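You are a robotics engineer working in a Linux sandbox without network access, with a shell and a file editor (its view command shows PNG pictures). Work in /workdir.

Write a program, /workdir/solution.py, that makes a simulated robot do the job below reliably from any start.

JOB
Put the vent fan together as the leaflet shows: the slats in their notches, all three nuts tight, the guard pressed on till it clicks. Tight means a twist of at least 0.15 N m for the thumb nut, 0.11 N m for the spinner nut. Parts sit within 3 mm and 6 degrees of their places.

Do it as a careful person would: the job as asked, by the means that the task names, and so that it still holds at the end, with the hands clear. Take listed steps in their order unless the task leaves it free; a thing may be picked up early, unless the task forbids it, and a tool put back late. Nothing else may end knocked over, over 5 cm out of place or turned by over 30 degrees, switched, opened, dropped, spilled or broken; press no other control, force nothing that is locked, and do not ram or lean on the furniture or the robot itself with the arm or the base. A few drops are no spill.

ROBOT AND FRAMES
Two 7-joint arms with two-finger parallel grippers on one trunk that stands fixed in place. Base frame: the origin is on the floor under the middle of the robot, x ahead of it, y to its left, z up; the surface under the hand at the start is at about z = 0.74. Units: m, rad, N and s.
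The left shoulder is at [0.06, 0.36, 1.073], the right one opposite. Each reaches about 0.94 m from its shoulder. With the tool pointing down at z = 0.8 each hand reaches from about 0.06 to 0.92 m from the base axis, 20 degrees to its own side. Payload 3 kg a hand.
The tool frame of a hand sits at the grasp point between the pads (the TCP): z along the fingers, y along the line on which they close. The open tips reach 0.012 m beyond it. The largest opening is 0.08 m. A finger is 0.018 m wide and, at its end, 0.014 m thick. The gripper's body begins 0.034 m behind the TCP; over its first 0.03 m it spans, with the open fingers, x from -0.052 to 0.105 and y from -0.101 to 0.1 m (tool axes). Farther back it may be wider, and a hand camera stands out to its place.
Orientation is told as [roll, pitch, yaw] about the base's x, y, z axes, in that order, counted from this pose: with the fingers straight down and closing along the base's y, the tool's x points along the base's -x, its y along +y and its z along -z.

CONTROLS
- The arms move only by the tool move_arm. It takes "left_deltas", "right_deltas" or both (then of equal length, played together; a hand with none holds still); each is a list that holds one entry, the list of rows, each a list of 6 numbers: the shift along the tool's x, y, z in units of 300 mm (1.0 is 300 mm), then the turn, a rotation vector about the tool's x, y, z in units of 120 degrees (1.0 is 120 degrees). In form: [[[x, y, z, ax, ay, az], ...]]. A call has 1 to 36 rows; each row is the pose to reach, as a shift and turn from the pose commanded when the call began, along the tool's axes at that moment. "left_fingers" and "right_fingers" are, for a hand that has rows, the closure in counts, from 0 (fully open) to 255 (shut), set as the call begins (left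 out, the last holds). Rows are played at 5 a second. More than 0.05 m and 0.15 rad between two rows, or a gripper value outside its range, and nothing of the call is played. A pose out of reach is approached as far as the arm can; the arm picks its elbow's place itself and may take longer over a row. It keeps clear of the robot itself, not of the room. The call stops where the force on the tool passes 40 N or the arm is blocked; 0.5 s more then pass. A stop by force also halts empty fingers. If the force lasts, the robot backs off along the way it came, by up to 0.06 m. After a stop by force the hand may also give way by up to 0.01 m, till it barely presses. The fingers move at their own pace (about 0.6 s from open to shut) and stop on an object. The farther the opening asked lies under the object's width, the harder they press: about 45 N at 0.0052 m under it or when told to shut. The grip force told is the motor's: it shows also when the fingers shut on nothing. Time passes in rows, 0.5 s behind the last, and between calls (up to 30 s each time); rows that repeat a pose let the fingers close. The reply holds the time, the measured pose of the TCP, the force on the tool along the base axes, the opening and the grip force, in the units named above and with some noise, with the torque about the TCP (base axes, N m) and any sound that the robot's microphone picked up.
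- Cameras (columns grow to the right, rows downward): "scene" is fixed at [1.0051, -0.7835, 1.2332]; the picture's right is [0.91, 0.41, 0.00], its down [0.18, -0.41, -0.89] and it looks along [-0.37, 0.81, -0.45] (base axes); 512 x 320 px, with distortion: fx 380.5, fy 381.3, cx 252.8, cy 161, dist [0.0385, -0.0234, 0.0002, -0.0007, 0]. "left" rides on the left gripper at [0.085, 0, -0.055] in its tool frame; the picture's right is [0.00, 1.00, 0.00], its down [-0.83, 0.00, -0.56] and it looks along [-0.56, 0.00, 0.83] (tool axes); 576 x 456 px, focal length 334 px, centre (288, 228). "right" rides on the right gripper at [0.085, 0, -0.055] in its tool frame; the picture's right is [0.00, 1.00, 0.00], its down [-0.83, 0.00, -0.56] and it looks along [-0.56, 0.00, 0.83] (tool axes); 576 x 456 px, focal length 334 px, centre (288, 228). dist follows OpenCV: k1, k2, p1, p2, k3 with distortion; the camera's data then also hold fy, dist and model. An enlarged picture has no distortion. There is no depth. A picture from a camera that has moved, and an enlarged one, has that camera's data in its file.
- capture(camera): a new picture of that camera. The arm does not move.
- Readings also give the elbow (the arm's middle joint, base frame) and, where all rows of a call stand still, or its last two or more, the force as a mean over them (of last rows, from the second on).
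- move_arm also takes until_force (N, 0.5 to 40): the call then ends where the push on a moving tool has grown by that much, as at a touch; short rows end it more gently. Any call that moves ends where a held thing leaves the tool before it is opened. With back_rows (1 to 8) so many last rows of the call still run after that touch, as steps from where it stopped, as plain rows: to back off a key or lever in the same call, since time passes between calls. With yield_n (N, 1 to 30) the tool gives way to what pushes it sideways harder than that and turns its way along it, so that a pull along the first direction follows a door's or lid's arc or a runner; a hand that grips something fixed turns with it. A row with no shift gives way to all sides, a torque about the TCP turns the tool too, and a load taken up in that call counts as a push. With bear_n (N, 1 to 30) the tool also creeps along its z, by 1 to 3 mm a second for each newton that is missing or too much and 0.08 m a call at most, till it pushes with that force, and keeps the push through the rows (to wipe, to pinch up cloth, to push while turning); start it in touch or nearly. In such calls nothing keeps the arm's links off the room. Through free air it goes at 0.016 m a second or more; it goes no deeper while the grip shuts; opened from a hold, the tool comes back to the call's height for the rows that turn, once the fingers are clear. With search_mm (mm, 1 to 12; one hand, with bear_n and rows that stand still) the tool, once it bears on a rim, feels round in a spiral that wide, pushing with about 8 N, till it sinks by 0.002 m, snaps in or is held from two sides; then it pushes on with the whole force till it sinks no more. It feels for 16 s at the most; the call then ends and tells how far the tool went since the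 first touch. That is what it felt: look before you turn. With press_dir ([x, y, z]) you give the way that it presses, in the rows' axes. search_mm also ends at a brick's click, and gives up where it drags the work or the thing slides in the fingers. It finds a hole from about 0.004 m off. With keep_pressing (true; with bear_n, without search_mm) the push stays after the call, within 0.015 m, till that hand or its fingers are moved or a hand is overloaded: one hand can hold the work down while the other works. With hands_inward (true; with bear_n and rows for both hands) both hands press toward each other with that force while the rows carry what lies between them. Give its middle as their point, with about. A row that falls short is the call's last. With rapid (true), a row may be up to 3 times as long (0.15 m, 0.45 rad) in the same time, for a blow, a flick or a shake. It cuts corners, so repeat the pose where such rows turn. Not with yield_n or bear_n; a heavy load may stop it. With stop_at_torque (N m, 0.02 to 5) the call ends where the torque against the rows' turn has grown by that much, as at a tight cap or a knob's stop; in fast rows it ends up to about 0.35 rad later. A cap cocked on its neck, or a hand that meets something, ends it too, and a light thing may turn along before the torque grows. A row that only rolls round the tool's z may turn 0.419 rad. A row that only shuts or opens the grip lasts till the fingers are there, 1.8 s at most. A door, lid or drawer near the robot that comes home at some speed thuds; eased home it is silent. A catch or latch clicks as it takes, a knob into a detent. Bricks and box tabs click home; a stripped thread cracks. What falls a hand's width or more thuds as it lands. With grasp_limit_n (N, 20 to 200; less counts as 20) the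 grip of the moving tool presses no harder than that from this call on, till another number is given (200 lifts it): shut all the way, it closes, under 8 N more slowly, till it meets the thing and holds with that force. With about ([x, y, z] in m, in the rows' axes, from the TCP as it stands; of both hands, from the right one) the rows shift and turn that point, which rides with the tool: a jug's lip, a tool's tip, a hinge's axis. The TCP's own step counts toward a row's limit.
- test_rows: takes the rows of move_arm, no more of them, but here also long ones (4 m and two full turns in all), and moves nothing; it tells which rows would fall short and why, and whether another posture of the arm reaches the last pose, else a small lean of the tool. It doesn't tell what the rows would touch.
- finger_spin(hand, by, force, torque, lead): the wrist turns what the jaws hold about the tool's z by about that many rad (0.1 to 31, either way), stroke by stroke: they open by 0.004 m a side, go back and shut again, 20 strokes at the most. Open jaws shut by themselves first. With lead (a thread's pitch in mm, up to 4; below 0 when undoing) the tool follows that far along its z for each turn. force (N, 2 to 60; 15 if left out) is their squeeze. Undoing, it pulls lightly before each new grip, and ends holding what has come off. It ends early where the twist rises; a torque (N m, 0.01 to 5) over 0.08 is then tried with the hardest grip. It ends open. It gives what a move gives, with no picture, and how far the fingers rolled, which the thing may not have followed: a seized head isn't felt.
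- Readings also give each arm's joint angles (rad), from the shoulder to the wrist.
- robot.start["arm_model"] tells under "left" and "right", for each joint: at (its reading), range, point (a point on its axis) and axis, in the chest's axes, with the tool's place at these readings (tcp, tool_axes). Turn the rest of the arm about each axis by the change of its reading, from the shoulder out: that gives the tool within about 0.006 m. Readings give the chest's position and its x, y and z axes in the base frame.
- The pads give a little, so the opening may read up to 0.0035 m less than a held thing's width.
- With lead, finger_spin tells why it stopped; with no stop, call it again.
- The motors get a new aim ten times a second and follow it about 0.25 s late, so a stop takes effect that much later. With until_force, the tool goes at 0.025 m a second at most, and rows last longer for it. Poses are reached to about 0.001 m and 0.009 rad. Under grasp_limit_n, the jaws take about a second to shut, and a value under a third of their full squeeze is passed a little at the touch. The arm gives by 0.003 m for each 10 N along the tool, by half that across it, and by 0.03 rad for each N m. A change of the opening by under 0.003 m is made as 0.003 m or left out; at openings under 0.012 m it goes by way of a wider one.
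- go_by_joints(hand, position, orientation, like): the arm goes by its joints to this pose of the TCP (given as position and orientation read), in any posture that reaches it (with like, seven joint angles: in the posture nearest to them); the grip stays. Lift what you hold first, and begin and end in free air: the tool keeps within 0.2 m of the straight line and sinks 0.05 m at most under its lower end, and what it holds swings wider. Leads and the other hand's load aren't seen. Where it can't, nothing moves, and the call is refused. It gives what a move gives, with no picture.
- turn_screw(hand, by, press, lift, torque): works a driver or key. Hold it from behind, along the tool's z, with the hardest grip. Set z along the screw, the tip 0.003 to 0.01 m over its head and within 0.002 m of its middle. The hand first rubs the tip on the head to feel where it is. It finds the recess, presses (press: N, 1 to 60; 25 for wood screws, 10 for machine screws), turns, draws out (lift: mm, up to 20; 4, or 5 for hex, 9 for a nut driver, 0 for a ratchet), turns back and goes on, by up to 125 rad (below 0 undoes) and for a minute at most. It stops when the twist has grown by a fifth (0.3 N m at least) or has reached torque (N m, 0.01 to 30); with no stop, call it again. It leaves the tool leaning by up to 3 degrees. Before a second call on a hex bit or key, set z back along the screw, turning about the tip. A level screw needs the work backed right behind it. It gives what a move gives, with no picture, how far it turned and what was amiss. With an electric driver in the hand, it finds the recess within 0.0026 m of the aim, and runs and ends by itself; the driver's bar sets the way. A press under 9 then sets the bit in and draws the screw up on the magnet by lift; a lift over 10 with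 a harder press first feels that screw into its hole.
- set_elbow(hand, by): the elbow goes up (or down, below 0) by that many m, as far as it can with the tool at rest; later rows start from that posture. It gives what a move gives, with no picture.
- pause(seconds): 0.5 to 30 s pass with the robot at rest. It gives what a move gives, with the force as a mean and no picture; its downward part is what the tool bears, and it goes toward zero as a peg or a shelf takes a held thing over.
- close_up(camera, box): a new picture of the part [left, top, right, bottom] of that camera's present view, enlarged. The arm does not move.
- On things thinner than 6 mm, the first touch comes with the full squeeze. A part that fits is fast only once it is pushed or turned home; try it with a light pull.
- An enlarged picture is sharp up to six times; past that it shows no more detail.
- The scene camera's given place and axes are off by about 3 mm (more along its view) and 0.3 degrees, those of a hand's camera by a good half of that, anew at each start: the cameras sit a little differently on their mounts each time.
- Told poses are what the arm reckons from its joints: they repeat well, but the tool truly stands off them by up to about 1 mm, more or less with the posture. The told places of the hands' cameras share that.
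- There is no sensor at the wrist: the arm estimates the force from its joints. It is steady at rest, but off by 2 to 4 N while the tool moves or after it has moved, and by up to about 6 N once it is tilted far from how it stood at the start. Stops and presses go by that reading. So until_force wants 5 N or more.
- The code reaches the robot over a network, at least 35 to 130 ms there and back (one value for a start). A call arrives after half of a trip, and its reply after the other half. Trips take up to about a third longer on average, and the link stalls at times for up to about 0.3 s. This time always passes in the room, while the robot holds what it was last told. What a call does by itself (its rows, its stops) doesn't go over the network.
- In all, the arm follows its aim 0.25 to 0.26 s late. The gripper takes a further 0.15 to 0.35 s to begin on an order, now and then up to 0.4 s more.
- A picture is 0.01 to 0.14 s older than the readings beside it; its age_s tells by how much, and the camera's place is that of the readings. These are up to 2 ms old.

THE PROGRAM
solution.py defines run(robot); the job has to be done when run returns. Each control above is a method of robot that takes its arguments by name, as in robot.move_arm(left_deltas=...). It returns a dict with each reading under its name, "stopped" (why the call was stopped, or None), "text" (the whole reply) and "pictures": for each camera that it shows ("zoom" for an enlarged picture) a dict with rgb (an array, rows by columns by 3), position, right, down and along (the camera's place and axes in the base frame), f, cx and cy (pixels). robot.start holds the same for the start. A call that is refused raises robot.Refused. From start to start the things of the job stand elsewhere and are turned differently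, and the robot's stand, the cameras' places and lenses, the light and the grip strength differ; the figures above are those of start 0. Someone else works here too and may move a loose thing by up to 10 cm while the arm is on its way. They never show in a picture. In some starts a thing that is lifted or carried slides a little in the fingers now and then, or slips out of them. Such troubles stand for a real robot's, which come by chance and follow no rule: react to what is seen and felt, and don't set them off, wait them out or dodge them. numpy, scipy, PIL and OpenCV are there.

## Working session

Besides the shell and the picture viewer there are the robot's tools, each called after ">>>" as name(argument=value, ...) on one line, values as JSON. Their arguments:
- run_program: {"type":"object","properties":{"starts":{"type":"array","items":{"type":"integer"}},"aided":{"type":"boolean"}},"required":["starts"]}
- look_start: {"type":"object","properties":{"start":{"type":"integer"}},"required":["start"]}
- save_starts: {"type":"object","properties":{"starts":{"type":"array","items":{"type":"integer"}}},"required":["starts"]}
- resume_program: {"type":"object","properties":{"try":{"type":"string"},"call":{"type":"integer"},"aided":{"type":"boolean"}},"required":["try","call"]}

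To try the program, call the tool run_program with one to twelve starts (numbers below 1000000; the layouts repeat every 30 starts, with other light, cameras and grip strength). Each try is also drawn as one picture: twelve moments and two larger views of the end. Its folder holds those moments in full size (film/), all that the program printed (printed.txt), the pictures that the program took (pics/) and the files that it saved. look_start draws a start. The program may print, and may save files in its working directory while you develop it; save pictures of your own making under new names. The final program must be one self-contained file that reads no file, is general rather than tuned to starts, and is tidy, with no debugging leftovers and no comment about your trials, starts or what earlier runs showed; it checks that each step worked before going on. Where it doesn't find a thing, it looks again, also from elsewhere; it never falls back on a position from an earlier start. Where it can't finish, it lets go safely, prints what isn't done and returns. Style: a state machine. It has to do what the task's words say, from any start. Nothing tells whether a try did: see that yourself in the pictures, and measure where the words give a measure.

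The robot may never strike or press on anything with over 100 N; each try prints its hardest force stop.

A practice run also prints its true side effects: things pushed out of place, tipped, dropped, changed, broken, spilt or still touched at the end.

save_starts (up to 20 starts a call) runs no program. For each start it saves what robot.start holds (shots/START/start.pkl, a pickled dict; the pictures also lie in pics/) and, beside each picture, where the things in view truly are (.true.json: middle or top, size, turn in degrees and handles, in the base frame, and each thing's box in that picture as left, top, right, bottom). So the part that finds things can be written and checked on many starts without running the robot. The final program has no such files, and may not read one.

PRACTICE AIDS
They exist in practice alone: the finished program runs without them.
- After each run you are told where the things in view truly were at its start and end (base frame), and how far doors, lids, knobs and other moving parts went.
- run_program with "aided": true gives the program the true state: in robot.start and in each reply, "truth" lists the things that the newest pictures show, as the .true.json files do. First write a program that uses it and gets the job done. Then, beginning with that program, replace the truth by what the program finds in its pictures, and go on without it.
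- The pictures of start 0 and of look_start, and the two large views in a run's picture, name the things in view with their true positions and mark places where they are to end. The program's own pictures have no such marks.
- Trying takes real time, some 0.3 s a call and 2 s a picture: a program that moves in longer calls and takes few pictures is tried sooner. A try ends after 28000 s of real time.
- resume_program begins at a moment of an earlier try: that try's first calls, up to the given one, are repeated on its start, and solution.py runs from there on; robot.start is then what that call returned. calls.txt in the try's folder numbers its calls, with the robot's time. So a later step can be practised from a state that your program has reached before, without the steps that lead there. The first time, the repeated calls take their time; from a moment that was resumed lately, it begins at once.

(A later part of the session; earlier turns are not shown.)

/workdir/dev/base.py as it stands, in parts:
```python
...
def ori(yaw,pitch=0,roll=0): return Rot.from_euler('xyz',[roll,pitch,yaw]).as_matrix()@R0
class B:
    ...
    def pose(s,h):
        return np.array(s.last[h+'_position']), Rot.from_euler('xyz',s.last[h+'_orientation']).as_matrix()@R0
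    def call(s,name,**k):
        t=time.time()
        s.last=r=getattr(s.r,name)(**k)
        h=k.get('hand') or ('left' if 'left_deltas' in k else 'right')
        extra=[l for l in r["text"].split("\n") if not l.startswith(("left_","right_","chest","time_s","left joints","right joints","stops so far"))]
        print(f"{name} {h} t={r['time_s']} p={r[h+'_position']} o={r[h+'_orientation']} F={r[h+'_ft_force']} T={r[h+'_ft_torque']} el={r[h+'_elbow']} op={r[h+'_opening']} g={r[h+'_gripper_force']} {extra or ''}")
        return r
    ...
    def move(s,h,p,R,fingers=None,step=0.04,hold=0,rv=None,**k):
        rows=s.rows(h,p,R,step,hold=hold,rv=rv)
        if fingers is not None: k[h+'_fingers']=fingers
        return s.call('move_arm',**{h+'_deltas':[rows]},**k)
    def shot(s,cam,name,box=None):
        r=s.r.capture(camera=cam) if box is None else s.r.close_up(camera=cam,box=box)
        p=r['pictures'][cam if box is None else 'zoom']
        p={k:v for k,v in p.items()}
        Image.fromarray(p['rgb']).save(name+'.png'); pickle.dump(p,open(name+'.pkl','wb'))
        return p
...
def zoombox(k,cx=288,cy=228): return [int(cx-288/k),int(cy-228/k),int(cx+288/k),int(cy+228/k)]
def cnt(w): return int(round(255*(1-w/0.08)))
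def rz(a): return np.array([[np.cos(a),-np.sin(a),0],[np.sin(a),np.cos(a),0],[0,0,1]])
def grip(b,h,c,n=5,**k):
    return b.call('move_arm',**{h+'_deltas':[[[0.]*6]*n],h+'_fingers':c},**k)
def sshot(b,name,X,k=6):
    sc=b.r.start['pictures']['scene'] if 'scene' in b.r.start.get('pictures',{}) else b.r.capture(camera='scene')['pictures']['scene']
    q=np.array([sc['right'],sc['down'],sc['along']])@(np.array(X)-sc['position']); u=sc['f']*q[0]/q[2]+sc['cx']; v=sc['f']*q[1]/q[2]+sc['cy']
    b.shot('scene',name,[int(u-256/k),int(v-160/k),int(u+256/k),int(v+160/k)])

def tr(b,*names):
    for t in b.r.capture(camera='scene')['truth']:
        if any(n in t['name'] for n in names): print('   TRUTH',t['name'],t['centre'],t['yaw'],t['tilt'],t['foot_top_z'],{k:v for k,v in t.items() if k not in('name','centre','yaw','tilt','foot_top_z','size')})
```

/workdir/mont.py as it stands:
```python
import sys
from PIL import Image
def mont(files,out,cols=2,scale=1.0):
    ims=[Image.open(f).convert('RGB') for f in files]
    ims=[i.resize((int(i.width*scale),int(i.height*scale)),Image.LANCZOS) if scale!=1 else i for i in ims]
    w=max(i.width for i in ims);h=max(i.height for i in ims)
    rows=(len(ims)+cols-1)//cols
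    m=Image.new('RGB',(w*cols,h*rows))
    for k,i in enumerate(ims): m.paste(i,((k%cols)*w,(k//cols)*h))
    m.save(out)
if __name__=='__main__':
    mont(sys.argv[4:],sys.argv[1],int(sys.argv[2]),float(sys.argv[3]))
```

```bash
cd /workdir/runs/011_start0; sed 's/move_arm right//; s/el=\[[^]]*\]//; s/louvre //; s/thumb //' printed.txt | cut -c1-260
```

```text
 t=342.0 p=[0.7103, -0.0802, 0.7852] o=[-0.004, -0.004, 2.927] F=[1.0, 0.0, -0.2] T=[-0.04, 0.16, -0.16]  op=0.0308 g=0.0 
move_arm left t=344.6 p=[0.5849, 0.0874, 0.8997] o=[-0.004, 0.0, -1.014] F=[-2.4, 0.8, -0.3] T=[-0.22, -0.17, -0.04]  op=0.0 g=34.3 
move_arm left t=350.8 p=[0.5857, 0.0885, 0.7607] o=[0.005, -0.004, -1.01] F=[-1.1, 0.8, -0.6] T=[-0.19, -0.19, 0.02]  op=0.0 g=34.6 
 t=351.9 p=[0.71, -0.0796, 0.7851] o=[-0.003, -0.005, 2.918] F=[-0.2, 2.1, 0.0] T=[-0.12, 0.03, -0.08]  op=0.0216 g=45.2 
  TRUTH [('frame', [0.646, -0.012, 0.755], 89.0), ('nut', [0.71, -0.08, 0.768], 170.0)]
 t=353.2 p=[0.7098, -0.0799, 0.7851] o=[-0.001, -0.005, 2.849] F=[1.5, 1.0, 0.1] T=[-0.33, 0.43, -0.04]  op=0.0216 g=45.2 
  TRUTH [('frame', [0.648, -0.01, 0.755], 87.0), ('nut', [0.71, -0.08, 0.768], 166.0)]
 t=354.4 p=[0.71, -0.08, 0.7851] o=[0.0, -0.007, 2.782] F=[0.7, 2.7, -1.2] T=[-0.66, 0.3, 0.06]  op=0.0216 g=44.6 
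 t=355.6 p=[0.71, -0.0803, 0.7851] o=[0.0, -0.007, 2.711] F=[0.0, 0.2, 1.3] T=[-0.53, 0.22, 0.08]  op=0.0216 g=44.5 
  TRUTH [('frame', [0.648, -0.01, 0.755], 86.0), ('nut', [0.71, -0.08, 0.768], 160.0)]
 t=356.8 p=[0.7103, -0.0801, 0.7852] o=[-0.002, 0.0, 2.644] F=[-1.2, 0.8, 0.1] T=[-0.05, -0.04, 0.05]  op=0.0213 g=44.8 
 t=358.0 p=[0.7099, -0.0796, 0.7852] o=[0.0, 0.0, 2.573] F=[0.8, -1.9, 0.2] T=[-0.24, 0.27, 0.12]  op=0.0213 g=45.4 
  TRUTH [('frame', [0.648, -0.01, 0.755], 87.0), ('nut', [0.71, -0.08, 0.768], 160.0)]
 t=359.3 p=[0.7096, -0.0795, 0.7852] o=[0.002, 0.0, 2.505] F=[0.2, -0.1, 0.6] T=[-0.34, 0.36, 0.07]  op=0.0213 g=45.6 
 t=360.4 p=[0.7099, -0.0798, 0.7852] o=[0.003, 0.0, 2.433] F=[-0.7, -0.5, 1.2] T=[0.08, 0.05, 0.2]  op=0.0213 g=45.1 
  TRUTH [('frame', [0.648, -0.01, 0.755], 86.0), ('nut', [0.71, -0.08, 0.768], 155.0)]
 t=361.8 p=[0.7096, -0.0799, 0.7852] o=[0.005, 0.0, 2.368] F=[1.8, 0.5, -0.2] T=[-0.02, 0.09, 0.08]  op=0.0213 g=45.2 
 t=363.0 p=[0.7096, -0.08, 0.7852] o=[0.002, 0.002, 2.3] F=[-1.5, -0.9, 0.3] T=[0.02, -0.18, 0.22]  op=0.0213 g=44.6 
  TRUTH [('frame', [0.648, -0.01, 0.755], 86.0), ('nut', [0.71, -0.081, 0.768], 149.0)]
 t=364.2 p=[0.7101, -0.0801, 0.7852] o=[0.003, -0.006, 2.232] F=[-0.6, -0.5, 1.2] T=[-0.23, 0.26, 0.36]  op=0.0213 g=45.2 
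 t=365.4 p=[0.7102, -0.08, 0.7851] o=[-0.001, -0.002, 2.162] F=[-0.6, 0.2, -0.8] T=[-0.28, 0.12, 0.37]  op=0.0213 g=45.1 
  TRUTH [('frame', [0.649, -0.01, 0.755], 86.0), ('nut', [0.71, -0.08, 0.768], 143.0)]
 t=366.7 p=[0.7098, -0.0803, 0.7851] o=[0.002, -0.002, 2.093] F=[0.5, 0.0, 1.0] T=[-0.4, 0.14, 0.29]  op=0.0213 g=45.0 
 t=367.8 p=[0.7103, -0.0802, 0.7851] o=[0.002, -0.002, 2.021] F=[0.3, -2.3, 0.2] T=[-0.15, 0.37, 0.22]  op=0.0216 g=45.6 
  TRUTH [('frame', [0.649, -0.01, 0.755], 86.0), ('nut', [0.71, -0.08, 0.768], 141.0)]
 t=369.1 p=[0.7098, -0.0797, 0.7851] o=[0.002, 0.0, 1.95] F=[2.2, 0.3, 0.1] T=[-0.06, -0.05, 0.22]  op=0.0216 g=45.0 
 t=370.3 p=[0.71, -0.0797, 0.7851] o=[0.002, 0.0, 1.876] F=[-0.8, 2.2, -0.9] T=[-0.16, -0.33, 0.05]  op=0.0216 g=44.7 
  TRUTH [('frame', [0.649, -0.01, 0.755], 86.0), ('nut', [0.71, -0.08, 0.768], 140.0)]
 t=372.1 p=[0.7101, -0.0793, 0.7851] o=[0.0, -0.002, 2.927] F=[0.2, 2.2, -0.3] T=[-0.19, -0.08, 0.01]  op=0.0316 g=0.1 
  TRUTH [('frame', [0.649, -0.01, 0.755], 86.0), ('nut', [0.71, -0.08, 0.768], 140.0)]
 t=373.4 p=[0.7105, -0.08, 0.7854] o=[0.0, -0.002, 2.922] F=[0.9, 2.6, -1.2] T=[-0.01, -0.01, 0.03]  op=0.0216 g=45.1 
 t=374.6 p=[0.7101, -0.0799, 0.7853] o=[0.0, -0.003, 2.853] F=[1.3, 0.2, 0.1] T=[-0.44, 0.35, 0.04]  op=0.0216 g=44.9 
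  TRUTH [('frame', [0.649, -0.01, 0.755], 86.0), ('nut', [0.71, -0.08, 0.768], 140.0)]
 t=375.8 p=[0.7101, -0.0801, 0.7853] o=[0.0, -0.003, 2.782] F=[1.2, 1.2, 0.5] T=[-0.19, 0.02, -0.01]  op=0.0213 g=44.9 
 t=377.0 p=[0.7105, -0.08, 0.7853] o=[0.002, -0.003, 2.712] F=[2.6, -0.5, 1.6] T=[-0.11, 0.18, 0.19]  op=0.0213 g=45.1 
  TRUTH [('frame', [0.649, -0.01, 0.755], 86.0), ('nut', [0.71, -0.08, 0.768], 140.0)]
 t=378.2 p=[0.7102, -0.0801, 0.7854] o=[-0.002, 0.002, 2.651] F=[0.7, 1.0, -1.4] T=[-0.45, 0.39, 0.25]  op=0.0213 g=44.1 
 t=379.4 p=[0.7098, -0.0803, 0.7853] o=[0.0, 0.002, 2.581] F=[-0.1, -1.6, -0.7] T=[0.01, -0.32, 0.2]  op=0.0213 g=45.4 
  TRUTH [('frame', [0.648, -0.01, 0.755], 86.0), ('nut', [0.71, -0.08, 0.768], 139.0)]
 t=380.7 p=[0.7102, -0.0802, 0.7853] o=[0.002, 0.002, 2.508] F=[0.8, -2.3, -0.9] T=[0.01, -0.15, 0.24]  op=0.0216 g=45.1 
 t=381.9 p=[0.7107, -0.0798, 0.7853] o=[0.0, -0.005, 2.436] F=[-1.8, 1.0, -0.7] T=[-0.12, -0.14, 0.13]  op=0.0216 g=44.8 
  TRUTH [('frame', [0.649, -0.01, 0.755], 86.0), ('nut', [0.711, -0.08, 0.768], 138.0)]
 t=383.1 p=[0.7106, -0.08, 0.7853] o=[0.002, -0.005, 2.368] F=[0.3, 0.4, -0.8] T=[0.03, -0.09, 0.13]  op=0.0216 g=45.4 
 t=384.4 p=[0.7102, -0.0798, 0.7853] o=[0.0, -0.005, 2.293] F=[-1.4, 1.8, -1.3] T=[0.02, -0.15, -0.01]  op=0.0216 g=45.3 
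  TRUTH [('frame', [0.649, -0.01, 0.755], 86.0), ('nut', [0.71, -0.08, 0.768], 138.0)]
 t=385.7 p=[0.7103, -0.0803, 0.7853] o=[0.0, -0.007, 2.22] F=[-0.3, 0.8, 0.9] T=[-0.4, 0.22, 0.01]  op=0.0213 g=44.4 
 t=386.9 p=[0.7106, -0.0803, 0.7853] o=[0.002, -0.005, 2.152] F=[0.3, 1.1, 1.0] T=[-0.11, 0.19, 0.24]  op=0.0213 g=45.4 
  TRUTH [('frame', [0.649, -0.01, 0.755], 86.0), ('nut', [0.71, -0.081, 0.768], 138.0)]
 t=388.1 p=[0.71, -0.0801, 0.7853] o=[0.003, -0.005, 2.095] F=[-0.7, 0.3, -0.8] T=[0.17, -0.17, 0.23]  op=0.0213 g=45.0 
 t=389.3 p=[0.7104, -0.0805, 0.7853] o=[0.0, -0.005, 2.02] F=[0.4, -1.6, 0.0] T=[-0.09, 0.01, 0.33]  op=0.0213 g=44.8 
  TRUTH [('frame', [0.649, -0.011, 0.755], 86.0), ('nut', [0.71, -0.081, 0.768], 137.0)]
 t=390.6 p=[0.7103, -0.08, 0.7854] o=[0.0, -0.003, 1.95] F=[2.4, -1.7, 1.3] T=[-0.02, 0.58, 0.19]  op=0.0216 g=45.1 
 t=391.7 p=[0.7098, -0.08, 0.7854] o=[0.0, -0.005, 1.88] F=[-0.3, 0.0, 1.2] T=[-0.01, -0.15, 0.16]  op=0.0216 g=45.1 
  TRUTH [('frame', [0.649, -0.011, 0.755], 86.0), ('nut', [0.71, -0.081, 0.768], 136.0)]
 t=393.7 p=[0.7106, -0.0789, 0.7854] o=[-0.004, -0.004, 2.923] F=[0.7, 1.8, -1.9] T=[-0.2, 0.08, -0.08]  op=0.0316 g=0.1 
  TRUTH [('frame', [0.649, -0.011, 0.755], 86.0), ('nut', [0.711, -0.081, 0.768], 136.0)]
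 t=394.9 p=[0.7108, -0.0794, 0.7852] o=[-0.004, -0.004, 2.92] F=[0.7, 2.8, -0.4] T=[-0.24, -0.06, -0.11]  op=0.0216 g=44.5 
```

```bash
cd /workdir/dev; cat > e7.py <<'EOF'
def roll(a,n=1,pre=0,post=0):
    r=[[0,0,0,0,0,a*(i/n)/(2*np.pi/3)] for i in range(1,n+1)]
    return [[[0.]*6]*pre+r+[r[-1]]*post]
def run(robot):
    b=B(robot)
    h='right'
    b.call('move_arm',right_deltas=roll(-np.radians(64),3,1),right_fingers=cnt(0.031),grasp_limit_n=200)
    F=np.array([0.6458,-0.0122])
    Bp=F+rz(np.radians(-1.3))[:2,:2]@[-0.066,0.066]
    b.move('left',[*Bp,0.9],ori(np.radians(-45+32)),fingers=cnt(0.031))
    b.move('left',[*Bp,0.79],ori(np.radians(-45+32)),step=0.02)
    r=robot.test_rows(left_deltas=roll(np.radians(64),8),right_deltas=roll(np.radians(64),8));print(r['text'][-600:])
    b.call('move_arm',left_deltas=roll(np.radians(64),3,1),right_deltas=roll(np.radians(64),3,1)); print(b.last['right_orientation'])
    sshot(b,'two_a',[*F,0.9],1.5)
    b.call('move_arm',left_deltas=roll(np.radians(-64),3,1),right_deltas=roll(np.radians(-64),3,1)); print(b.last['right_orientation'])
    sshot(b,'two_b',[*F,0.9],1.5)
    p,R=b.pose('right'); b.move('right',p+[0,0,0.08],R)
    b.move('right',[0.55,-0.4,0.95],ori(1.57))
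    b.move('left',[*Bp,0.88],ori(0))
    h='left'
    W=[0.559,0.321]
    b.move(h,[*W,0.88],ori(0),fingers=cnt(0.040))
    b.move(h,[*W,0.79],ori(0),hold=1)
    b.move(h,[*W,0.762],ori(0),step=0.002,until_force=6)
    b.move(h,[*W,0.771],ori(0),step=0.002)
    grip(b,h,255,1)
    b.move(h,[*W,0.88],ori(0))
    b.shot(h,'w_held')
    b.move(h,[*F,0.88],ori(0))
    b.move(h,[*F,0.862],ori(0),hold=1)
    b.move(h,[*F,0.860],ori(0),hold=1)
    b.shot(h,'w_over')
    b.move(h,[*F,0.81],ori(0),step=0.004,until_force=6)
    b.shot(h,'w_on')
    grip(b,h,cnt(0.036),1)
    b.move(h,[*F,0.88],ori(0),step=0.02)
    b.shot(h,'w_done'); b.shot(h,'w_donez',zoombox(3,288,250))
    tr(b,'frame','wheel','housing')
    b.move(h,[0.5,0.4,0.98],ori(0))
    h='right'
    N=[0.725,-0.225]
    b.move(h,[*N,0.88],ori(1.57),fingers=cnt(0.036))
    b.move(h,[*N,0.785],ori(1.57),hold=1)
    b.move(h,[*N,0.760],ori(1.57),step=0.01,hold=1)
    grip(b,h,255,1)
    b.move(h,[*N,0.88],ori(1.57))
    b.shot(h,'sp_held');b.shot(h,'sp_heldz',zoombox(4,288,340))
    b.move(h,[*F,0.88],ori(3.1))
    b.move(h,[*F,0.852],ori(3.1),hold=1)
    b.move(h,[*F,0.850],ori(3.1),hold=1)
    b.shot(h,'sp_over')
    b.move(h,[*F,0.83],ori(3.1),step=0.002,until_force=6)
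    b.shot(h,'sp_on')
    tr(b,'frame','wheel','spinner')
    b.call('move_arm',right_deltas=roll(np.radians(180),8,1))
    tr(b,'frame','wheel','spinner')
EOF
cat base.py e7.py > ../solution.py
```

```text
(no output)
```

>>> resume_program(try="009_start0", call=149, aided=true)

```text
start 0: the program ran to its end; ended at 394 s after 46 calls; force stops 0; side effects: vf spinner is still touched; picture: runs/012_start0/film.png
truly, at the start (base frame, m): louvre frame middle [0.644, -0.014, 0.755], turned 90.0 degrees; louvre slat middle [0.711, 0.174, 0.749], turned -178.0 degrees; louvre slat middle [0.71, 0.229, 0.749], turned -178.0 degrees; louvre slat middle [0.708, 0.284, 0.749], turned -178.0 degrees; louvre slat middle [0.707, 0.339, 0.749], turned -178.0 degrees; motor housing middle [0.592, -0.295, 0.78], turned 90.0 degrees; fan wheel middle [0.559, 0.321, 0.755], turned 92.0 degrees; thumb nut middle [0.725, -0.37, 0.752], turned 90.0 degrees; thumb nut middle [0.725, -0.3, 0.752], turned 90.0 degrees; spinner nut middle [0.725, -0.225, 0.753], turned 90.0 degrees; finger guard middle [0.563, 0.193, 0.765], turned 92.0 degrees; fan leaflet middle [0.372, -0.037, 0.873], turned 89.0 degrees; fan housing tray middle [0.64, -0.295, 0.747], turned 90.0 degrees; slat tray middle [0.641, 0.255, 0.747], turned 92.0 degrees
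truly, at the end (base frame, m): louvre frame middle [0.647, -0.012, 0.755], turned 88.0 degrees; louvre slat middle [0.687, 0.167, 0.749], turned -177.0 degrees; louvre slat middle [0.659, -0.013, 0.751], turned 88.0 degrees; louvre slat middle [0.632, -0.012, 0.751], turned 89.0 degrees; louvre slat middle [0.604, -0.011, 0.751], turned 88.0 degrees; motor housing middle [0.646, -0.012, 0.792], turned 88.0 degrees; fan wheel middle [0.646, -0.012, 0.807], turned 87.0 degrees; thumb nut middle [0.725, -0.37, 0.752], turned 90.0 degrees; thumb nut middle [0.711, -0.08, 0.768], turned 170.0 degrees; spinner nut middle [0.646, -0.012, 0.833], turned -1.0 degrees; finger guard middle [0.563, 0.193, 0.765], turned 92.0 degrees; fan leaflet middle [0.372, -0.037, 0.873], turned 89.0 degrees; slat tray middle [0.641, 0.255, 0.747], turned 92.0 degrees; fan housing tray middle [0.64, -0.295, 0.747], turned 90.0 degrees
2] 89.0 0 [0.756, 0.828] {}
   TRUTH fan wheel [0.646, -0.012, 0.807] 87.0 0 [0.796, 0.818] {}
   TRUTH fan housing tray [0.64, -0.295, 0.747] 90.0 0 [0.74, 0.754] {}
move_arm left t=375.4 p=[0.5001, 0.4, 0.9821] o=[0.002, 0.002, 0.0] F=[1.2, -0.6, -0.9] T=[-0.1, 0.08, 0.04] el=[0.082, 0.364, 1.399] op=0.0359 g=0.2 
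move_arm right t=377.4 p=[0.725, -0.2251, 0.88] o=[0.003, 0.002, 1.569] F=[1.2, -0.9, 0.1] T=[-0.03, 0.07, -0.1] el=[0.314, -0.3541, 1.2782] op=0.0359 g=0.0 
move_arm right t=378.9 p=[0.7246, -0.2252, 0.7845] o=[-0.003, -0.003, 1.571] F=[-0.1, 1.1, 1.2] T=[-0.17, -0.11, 0.04] el=[0.346, -0.3509, 1.231] op=0.0359 g=0.0 
move_arm right t=380.3 p=[0.7255, -0.2247, 0.7605] o=[-0.003, -0.003, 1.571] F=[-0.5, 0.9, 0.7] T=[0.0, -0.05, 0.08] el=[0.3531, -0.35, 1.2161] op=0.0359 g=0.0 
move_arm right t=381.5 p=[0.7255, -0.2247, 0.7605] o=[0.006, 0.0, 1.571] F=[1.3, 2.4, -0.4] T=[-0.26, 0.12, 0.04] el=[0.354, -0.3489, 1.215] op=0.0219 g=45.7 
move_arm right t=382.6 p=[0.7239, -0.2252, 0.8795] o=[0.0, -0.002, 1.57] F=[0.4, 2.0, -2.3] T=[-0.24, 0.12, 0.01] el=[0.313, -0.3549, 1.2791] op=0.0219 g=45.5 
move_arm right t=386.1 p=[0.6464, -0.0124, 0.8798] o=[0.005, 0.009, 3.096] F=[0.6, -0.1, -1.4] T=[0.04, -0.03, -0.03] el=[0.3211, -0.3082, 1.262] op=0.0219 g=44.9 
move_arm right t=387.1 p=[0.6451, -0.0115, 0.8516] o=[0.0, -0.003, 3.103] F=[1.4, 0.2, 0.0] T=[-0.1, 0.26, -0.05] el=[0.3301, -0.306, 1.248] op=0.0219 g=45.1 
move_arm right t=388.1 p=[0.6458, -0.0128, 0.8503] o=[0.0, -0.003, 3.103] F=[-0.3, 1.2, 1.5] T=[-0.03, 0.12, -0.1] el=[0.3309, -0.3061, 1.2479] op=0.0219 g=44.9 
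move_arm right t=390.5 p=[0.646, -0.012, 0.8405] o=[0.0, -0.003, 3.103] F=[1.6, 0.5, 2.5] T=[-0.14, 0.1, 0.09] el=[0.3341, -0.3049, 1.2418] op=0.0219 g=45.4 ["stopped in row 8 (right hand): the force on the tool changed by as much as was asked; the commanded pose now lies on the row's line, as far along as the tool got"]
   TRUTH louvre frame [0.647, -0.013, 0.755] 89.0 0 [0.74, 0.77] {}
   TRUTH fan wheel [0.646, -0.012, 0.807] 87.0 0 [0.796, 0.818] {}
   TRUTH spinner nut [0.646, -0.012, 0.833] 178.0 0 [0.824, 0.842] {}
move_arm right t=393.4 p=[0.6459, -0.0117, 0.84] o=[0.005, -0.002, -0.037] F=[1.0, 2.1, 1.7] T=[-0.35, -0.01, -0.05] el=[0.2901, -0.2281, 1.2631] op=0.0219 g=44.2 
   TRUTH louvre frame [0.647, -0.012, 0.755] 88.0 0 [0.74, 0.77] {}
   TRUTH fan wheel [0.646, -0.012, 0.807] 87.0 0 [0.796, 0.818] {}
   TRUTH spinner nut [0.646, -0.012, 0.833] -2.0 0 [0.824, 0.842] {}
```

```bash
cd /workdir/runs/012_start0; sed 's/move_arm //; s/el=\[[^]]*\]//; s/louvre //; s/thumb //; s/the commanded pose now.*//' printed.txt | cut -c1-260; python3 ../../mont.py /tmp/a.png 4 0.8 two_a.png two_b.png w_held.png w_over.png w_on.png w_done.png w_donez.png sp_held.png sp_heldz.png sp_over.png sp_on.png; tail -1 calls.txt
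```

```text
right t=342.0 p=[0.7103, -0.0802, 0.7852] o=[-0.004, -0.004, 2.927] F=[1.0, 0.0, -0.2] T=[-0.04, 0.16, -0.16]  op=0.0308 g=0.0 
left t=344.7 p=[0.5756, 0.0749, 0.9058] o=[-0.002, 0.003, -0.211] F=[-1.9, -0.4, -0.2] T=[-0.05, -0.21, -0.04]  op=0.0316 g=0.1 ['left hand out of reach, approached as far as the arm can: row 10 (row 10: the arm would meet the other arm; short by 0.021 m and 0
left t=345.5 p=[0.5754, 0.0745, 0.9058] o=[-0.002, 0.003, -0.211] F=[-1.5, -0.4, 0.4] T=[-0.08, -0.18, 0.0]  op=0.0316 g=0.0 ['left hand out of reach, approached as far as the arm can: row 1 (row 1: the arm would meet the other arm; short by 0.02 m and 0.0 rad
every row is in reach
left t=346.9 p=[0.576, 0.0743, 0.9054] o=[-0.001, 0.003, -1.339] F=[-1.4, 0.6, -0.6] T=[-0.1, -0.1, -0.09]  op=0.0316 g=0.1 
[-0.003, -0.006, 1.793]
left t=348.5 p=[0.5758, 0.0747, 0.9053] o=[-0.003, 0.001, -0.211] F=[-0.3, -1.8, 0.8] T=[0.18, 0.05, -0.03]  op=0.0316 g=0.1 
[-0.003, -0.004, 2.922]
right t=349.6 p=[0.7101, -0.0792, 0.8647] o=[-0.002, 0.0, 2.917] F=[2.0, 1.7, -1.4] T=[-0.25, 0.25, -0.14]  op=0.0308 g=0.1 
right t=352.4 p=[0.5505, -0.4006, 0.9503] o=[0.0, -0.002, 1.568] F=[2.0, 3.1, 0.4] T=[-0.44, 0.29, -0.1]  op=0.0308 g=0.0 
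left t=353.6 p=[0.5817, 0.0556, 0.8804] o=[0.001, -0.002, 0.0] F=[-1.3, 1.0, -1.2] T=[0.06, -0.22, -0.03]  op=0.0316 g=0.1 
left t=355.5 p=[0.559, 0.321, 0.8807] o=[-0.002, -0.003, 0.0] F=[0.2, 1.6, -1.0] T=[-0.17, -0.05, -0.09]  op=0.0394 g=0.1 
left t=356.9 p=[0.5584, 0.321, 0.7898] o=[0.003, 0.003, 0.0] F=[-1.4, 1.0, -1.1] T=[-0.16, -0.22, 0.01]  op=0.0394 g=0.0 
left t=360.1 p=[0.5597, 0.3213, 0.7697] o=[0.002, 0.002, 0.0] F=[-0.3, 1.1, 0.0] T=[-0.2, -0.1, 0.0]  op=0.0394 g=0.1 ["stopped in row 13 (left hand): the force on the tool changed by as much as was asked; 
left t=360.9 p=[0.5586, 0.3209, 0.771] o=[0.002, 0.002, 0.0] F=[-0.3, 0.8, -0.8] T=[-0.04, -0.11, -0.08]  op=0.0394 g=0.1 
left t=362.1 p=[0.5585, 0.321, 0.771] o=[-0.005, -0.002, 0.0] F=[-2.1, 0.3, -0.6] T=[0.07, -0.34, -0.01]  op=0.0308 g=45.2 
left t=363.3 p=[0.5592, 0.3208, 0.8795] o=[0.002, 0.003, 0.0] F=[-0.8, 0.9, -1.6] T=[-0.18, -0.15, 0.02]  op=0.0308 g=45.2 
left t=365.9 p=[0.6459, -0.0128, 0.8796] o=[0.001, -0.005, 0.002] F=[-1.1, 0.0, -0.7] T=[-0.06, -0.14, 0.06]  op=0.0308 g=45.2 
left t=366.9 p=[0.6451, -0.0121, 0.862] o=[0.001, -0.005, 0.002] F=[-1.1, 1.9, -0.5] T=[-0.22, -0.09, -0.06]  op=0.0308 g=45.3 
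left t=367.8 p=[0.6454, -0.0117, 0.86] o=[-0.001, 0.002, 0.002] F=[-2.2, -1.0, -0.6] T=[0.06, -0.28, -0.08]  op=0.0308 g=45.3 
left t=369.4 p=[0.6456, -0.0126, 0.8527] o=[-0.002, 0.003, -0.007] F=[-0.2, -2.2, -1.0] T=[0.13, -0.04, -0.07]  op=0.0308 g=45.6 ["stopped in row 4 (left hand): the force on the tool changed by as much as was asked; 
left t=370.9 p=[0.6456, -0.0126, 0.8528] o=[-0.002, 0.003, -0.007] F=[-0.3, -2.3, -0.7] T=[0.11, -0.06, -0.07]  op=0.0359 g=0.1 
left t=371.8 p=[0.646, -0.0122, 0.8797] o=[-0.002, 0.003, 0.002] F=[-1.0, 0.8, -1.6] T=[-0.08, -0.1, -0.02]  op=0.0359 g=0.1 
   TRUTH frame [0.646, -0.013, 0.755] 89.0 0 [0.74, 0.77] {}
   TRUTH motor housing [0.645, -0.012, 0.792] 89.0 0 [0.756, 0.828] {}
   TRUTH fan wheel [0.646, -0.012, 0.807] 87.0 0 [0.796, 0.818] {}
   TRUTH fan housing tray [0.64, -0.295, 0.747] 90.0 0 [0.74, 0.754] {}
left t=375.4 p=[0.5001, 0.4, 0.9821] o=[0.002, 0.002, 0.0] F=[1.2, -0.6, -0.9] T=[-0.1, 0.08, 0.04]  op=0.0359 g=0.2 
right t=377.4 p=[0.725, -0.2251, 0.88] o=[0.003, 0.002, 1.569] F=[1.2, -0.9, 0.1] T=[-0.03, 0.07, -0.1]  op=0.0359 g=0.0 
right t=378.9 p=[0.7246, -0.2252, 0.7845] o=[-0.003, -0.003, 1.571] F=[-0.1, 1.1, 1.2] T=[-0.17, -0.11, 0.04]  op=0.0359 g=0.0 
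right t=380.3 p=[0.7255, -0.2247, 0.7605] o=[-0.003, -0.003, 1.571] F=[-0.5, 0.9, 0.7] T=[0.0, -0.05, 0.08]  op=0.0359 g=0.0 
right t=381.5 p=[0.7255, -0.2247, 0.7605] o=[0.006, 0.0, 1.571] F=[1.3, 2.4, -0.4] T=[-0.26, 0.12, 0.04]  op=0.0219 g=45.7 
right t=382.6 p=[0.7239, -0.2252, 0.8795] o=[0.0, -0.002, 1.57] F=[0.4, 2.0, -2.3] T=[-0.24, 0.12, 0.01]  op=0.0219 g=45.5 
right t=386.1 p=[0.6464, -0.0124, 0.8798] o=[0.005, 0.009, 3.096] F=[0.6, -0.1, -1.4] T=[0.04, -0.03, -0.03]  op=0.0219 g=44.9 
right t=387.1 p=[0.6451, -0.0115, 0.8516] o=[0.0, -0.003, 3.103] F=[1.4, 0.2, 0.0] T=[-0.1, 0.26, -0.05]  op=0.0219 g=45.1 
right t=388.1 p=[0.6458, -0.0128, 0.8503] o=[0.0, -0.003, 3.103] F=[-0.3, 1.2, 1.5] T=[-0.03, 0.12, -0.1]  op=0.0219 g=44.9 
right t=390.5 p=[0.646, -0.012, 0.8405] o=[0.0, -0.003, 3.103] F=[1.6, 0.5, 2.5] T=[-0.14, 0.1, 0.09]  op=0.0219 g=45.4 ["stopped in row 8 (right hand): the force on the tool changed by as much as was asked; 
   TRUTH frame [0.647, -0.013, 0.755] 89.0 0 [0.74, 0.77] {}
   TRUTH fan wheel [0.646, -0.012, 0.807] 87.0 0 [0.796, 0.818] {}
   TRUTH spinner nut [0.646, -0.012, 0.833] 178.0 0 [0.824, 0.842] {}
right t=393.4 p=[0.6459, -0.0117, 0.84] o=[0.005, -0.002, -0.037] F=[1.0, 2.1, 1.7] T=[-0.35, -0.01, -0.05]  op=0.0219 g=44.2 
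   TRUTH frame [0.647, -0.012, 0.755] 88.0 0 [0.74, 0.77] {}
   TRUTH fan wheel [0.646, -0.012, 0.807] 87.0 0 [0.796, 0.818] {}
   TRUTH spinner nut [0.646, -0.012, 0.833] -2.0 0 [0.824, 0.842] {}
195 393.5 s capture
```

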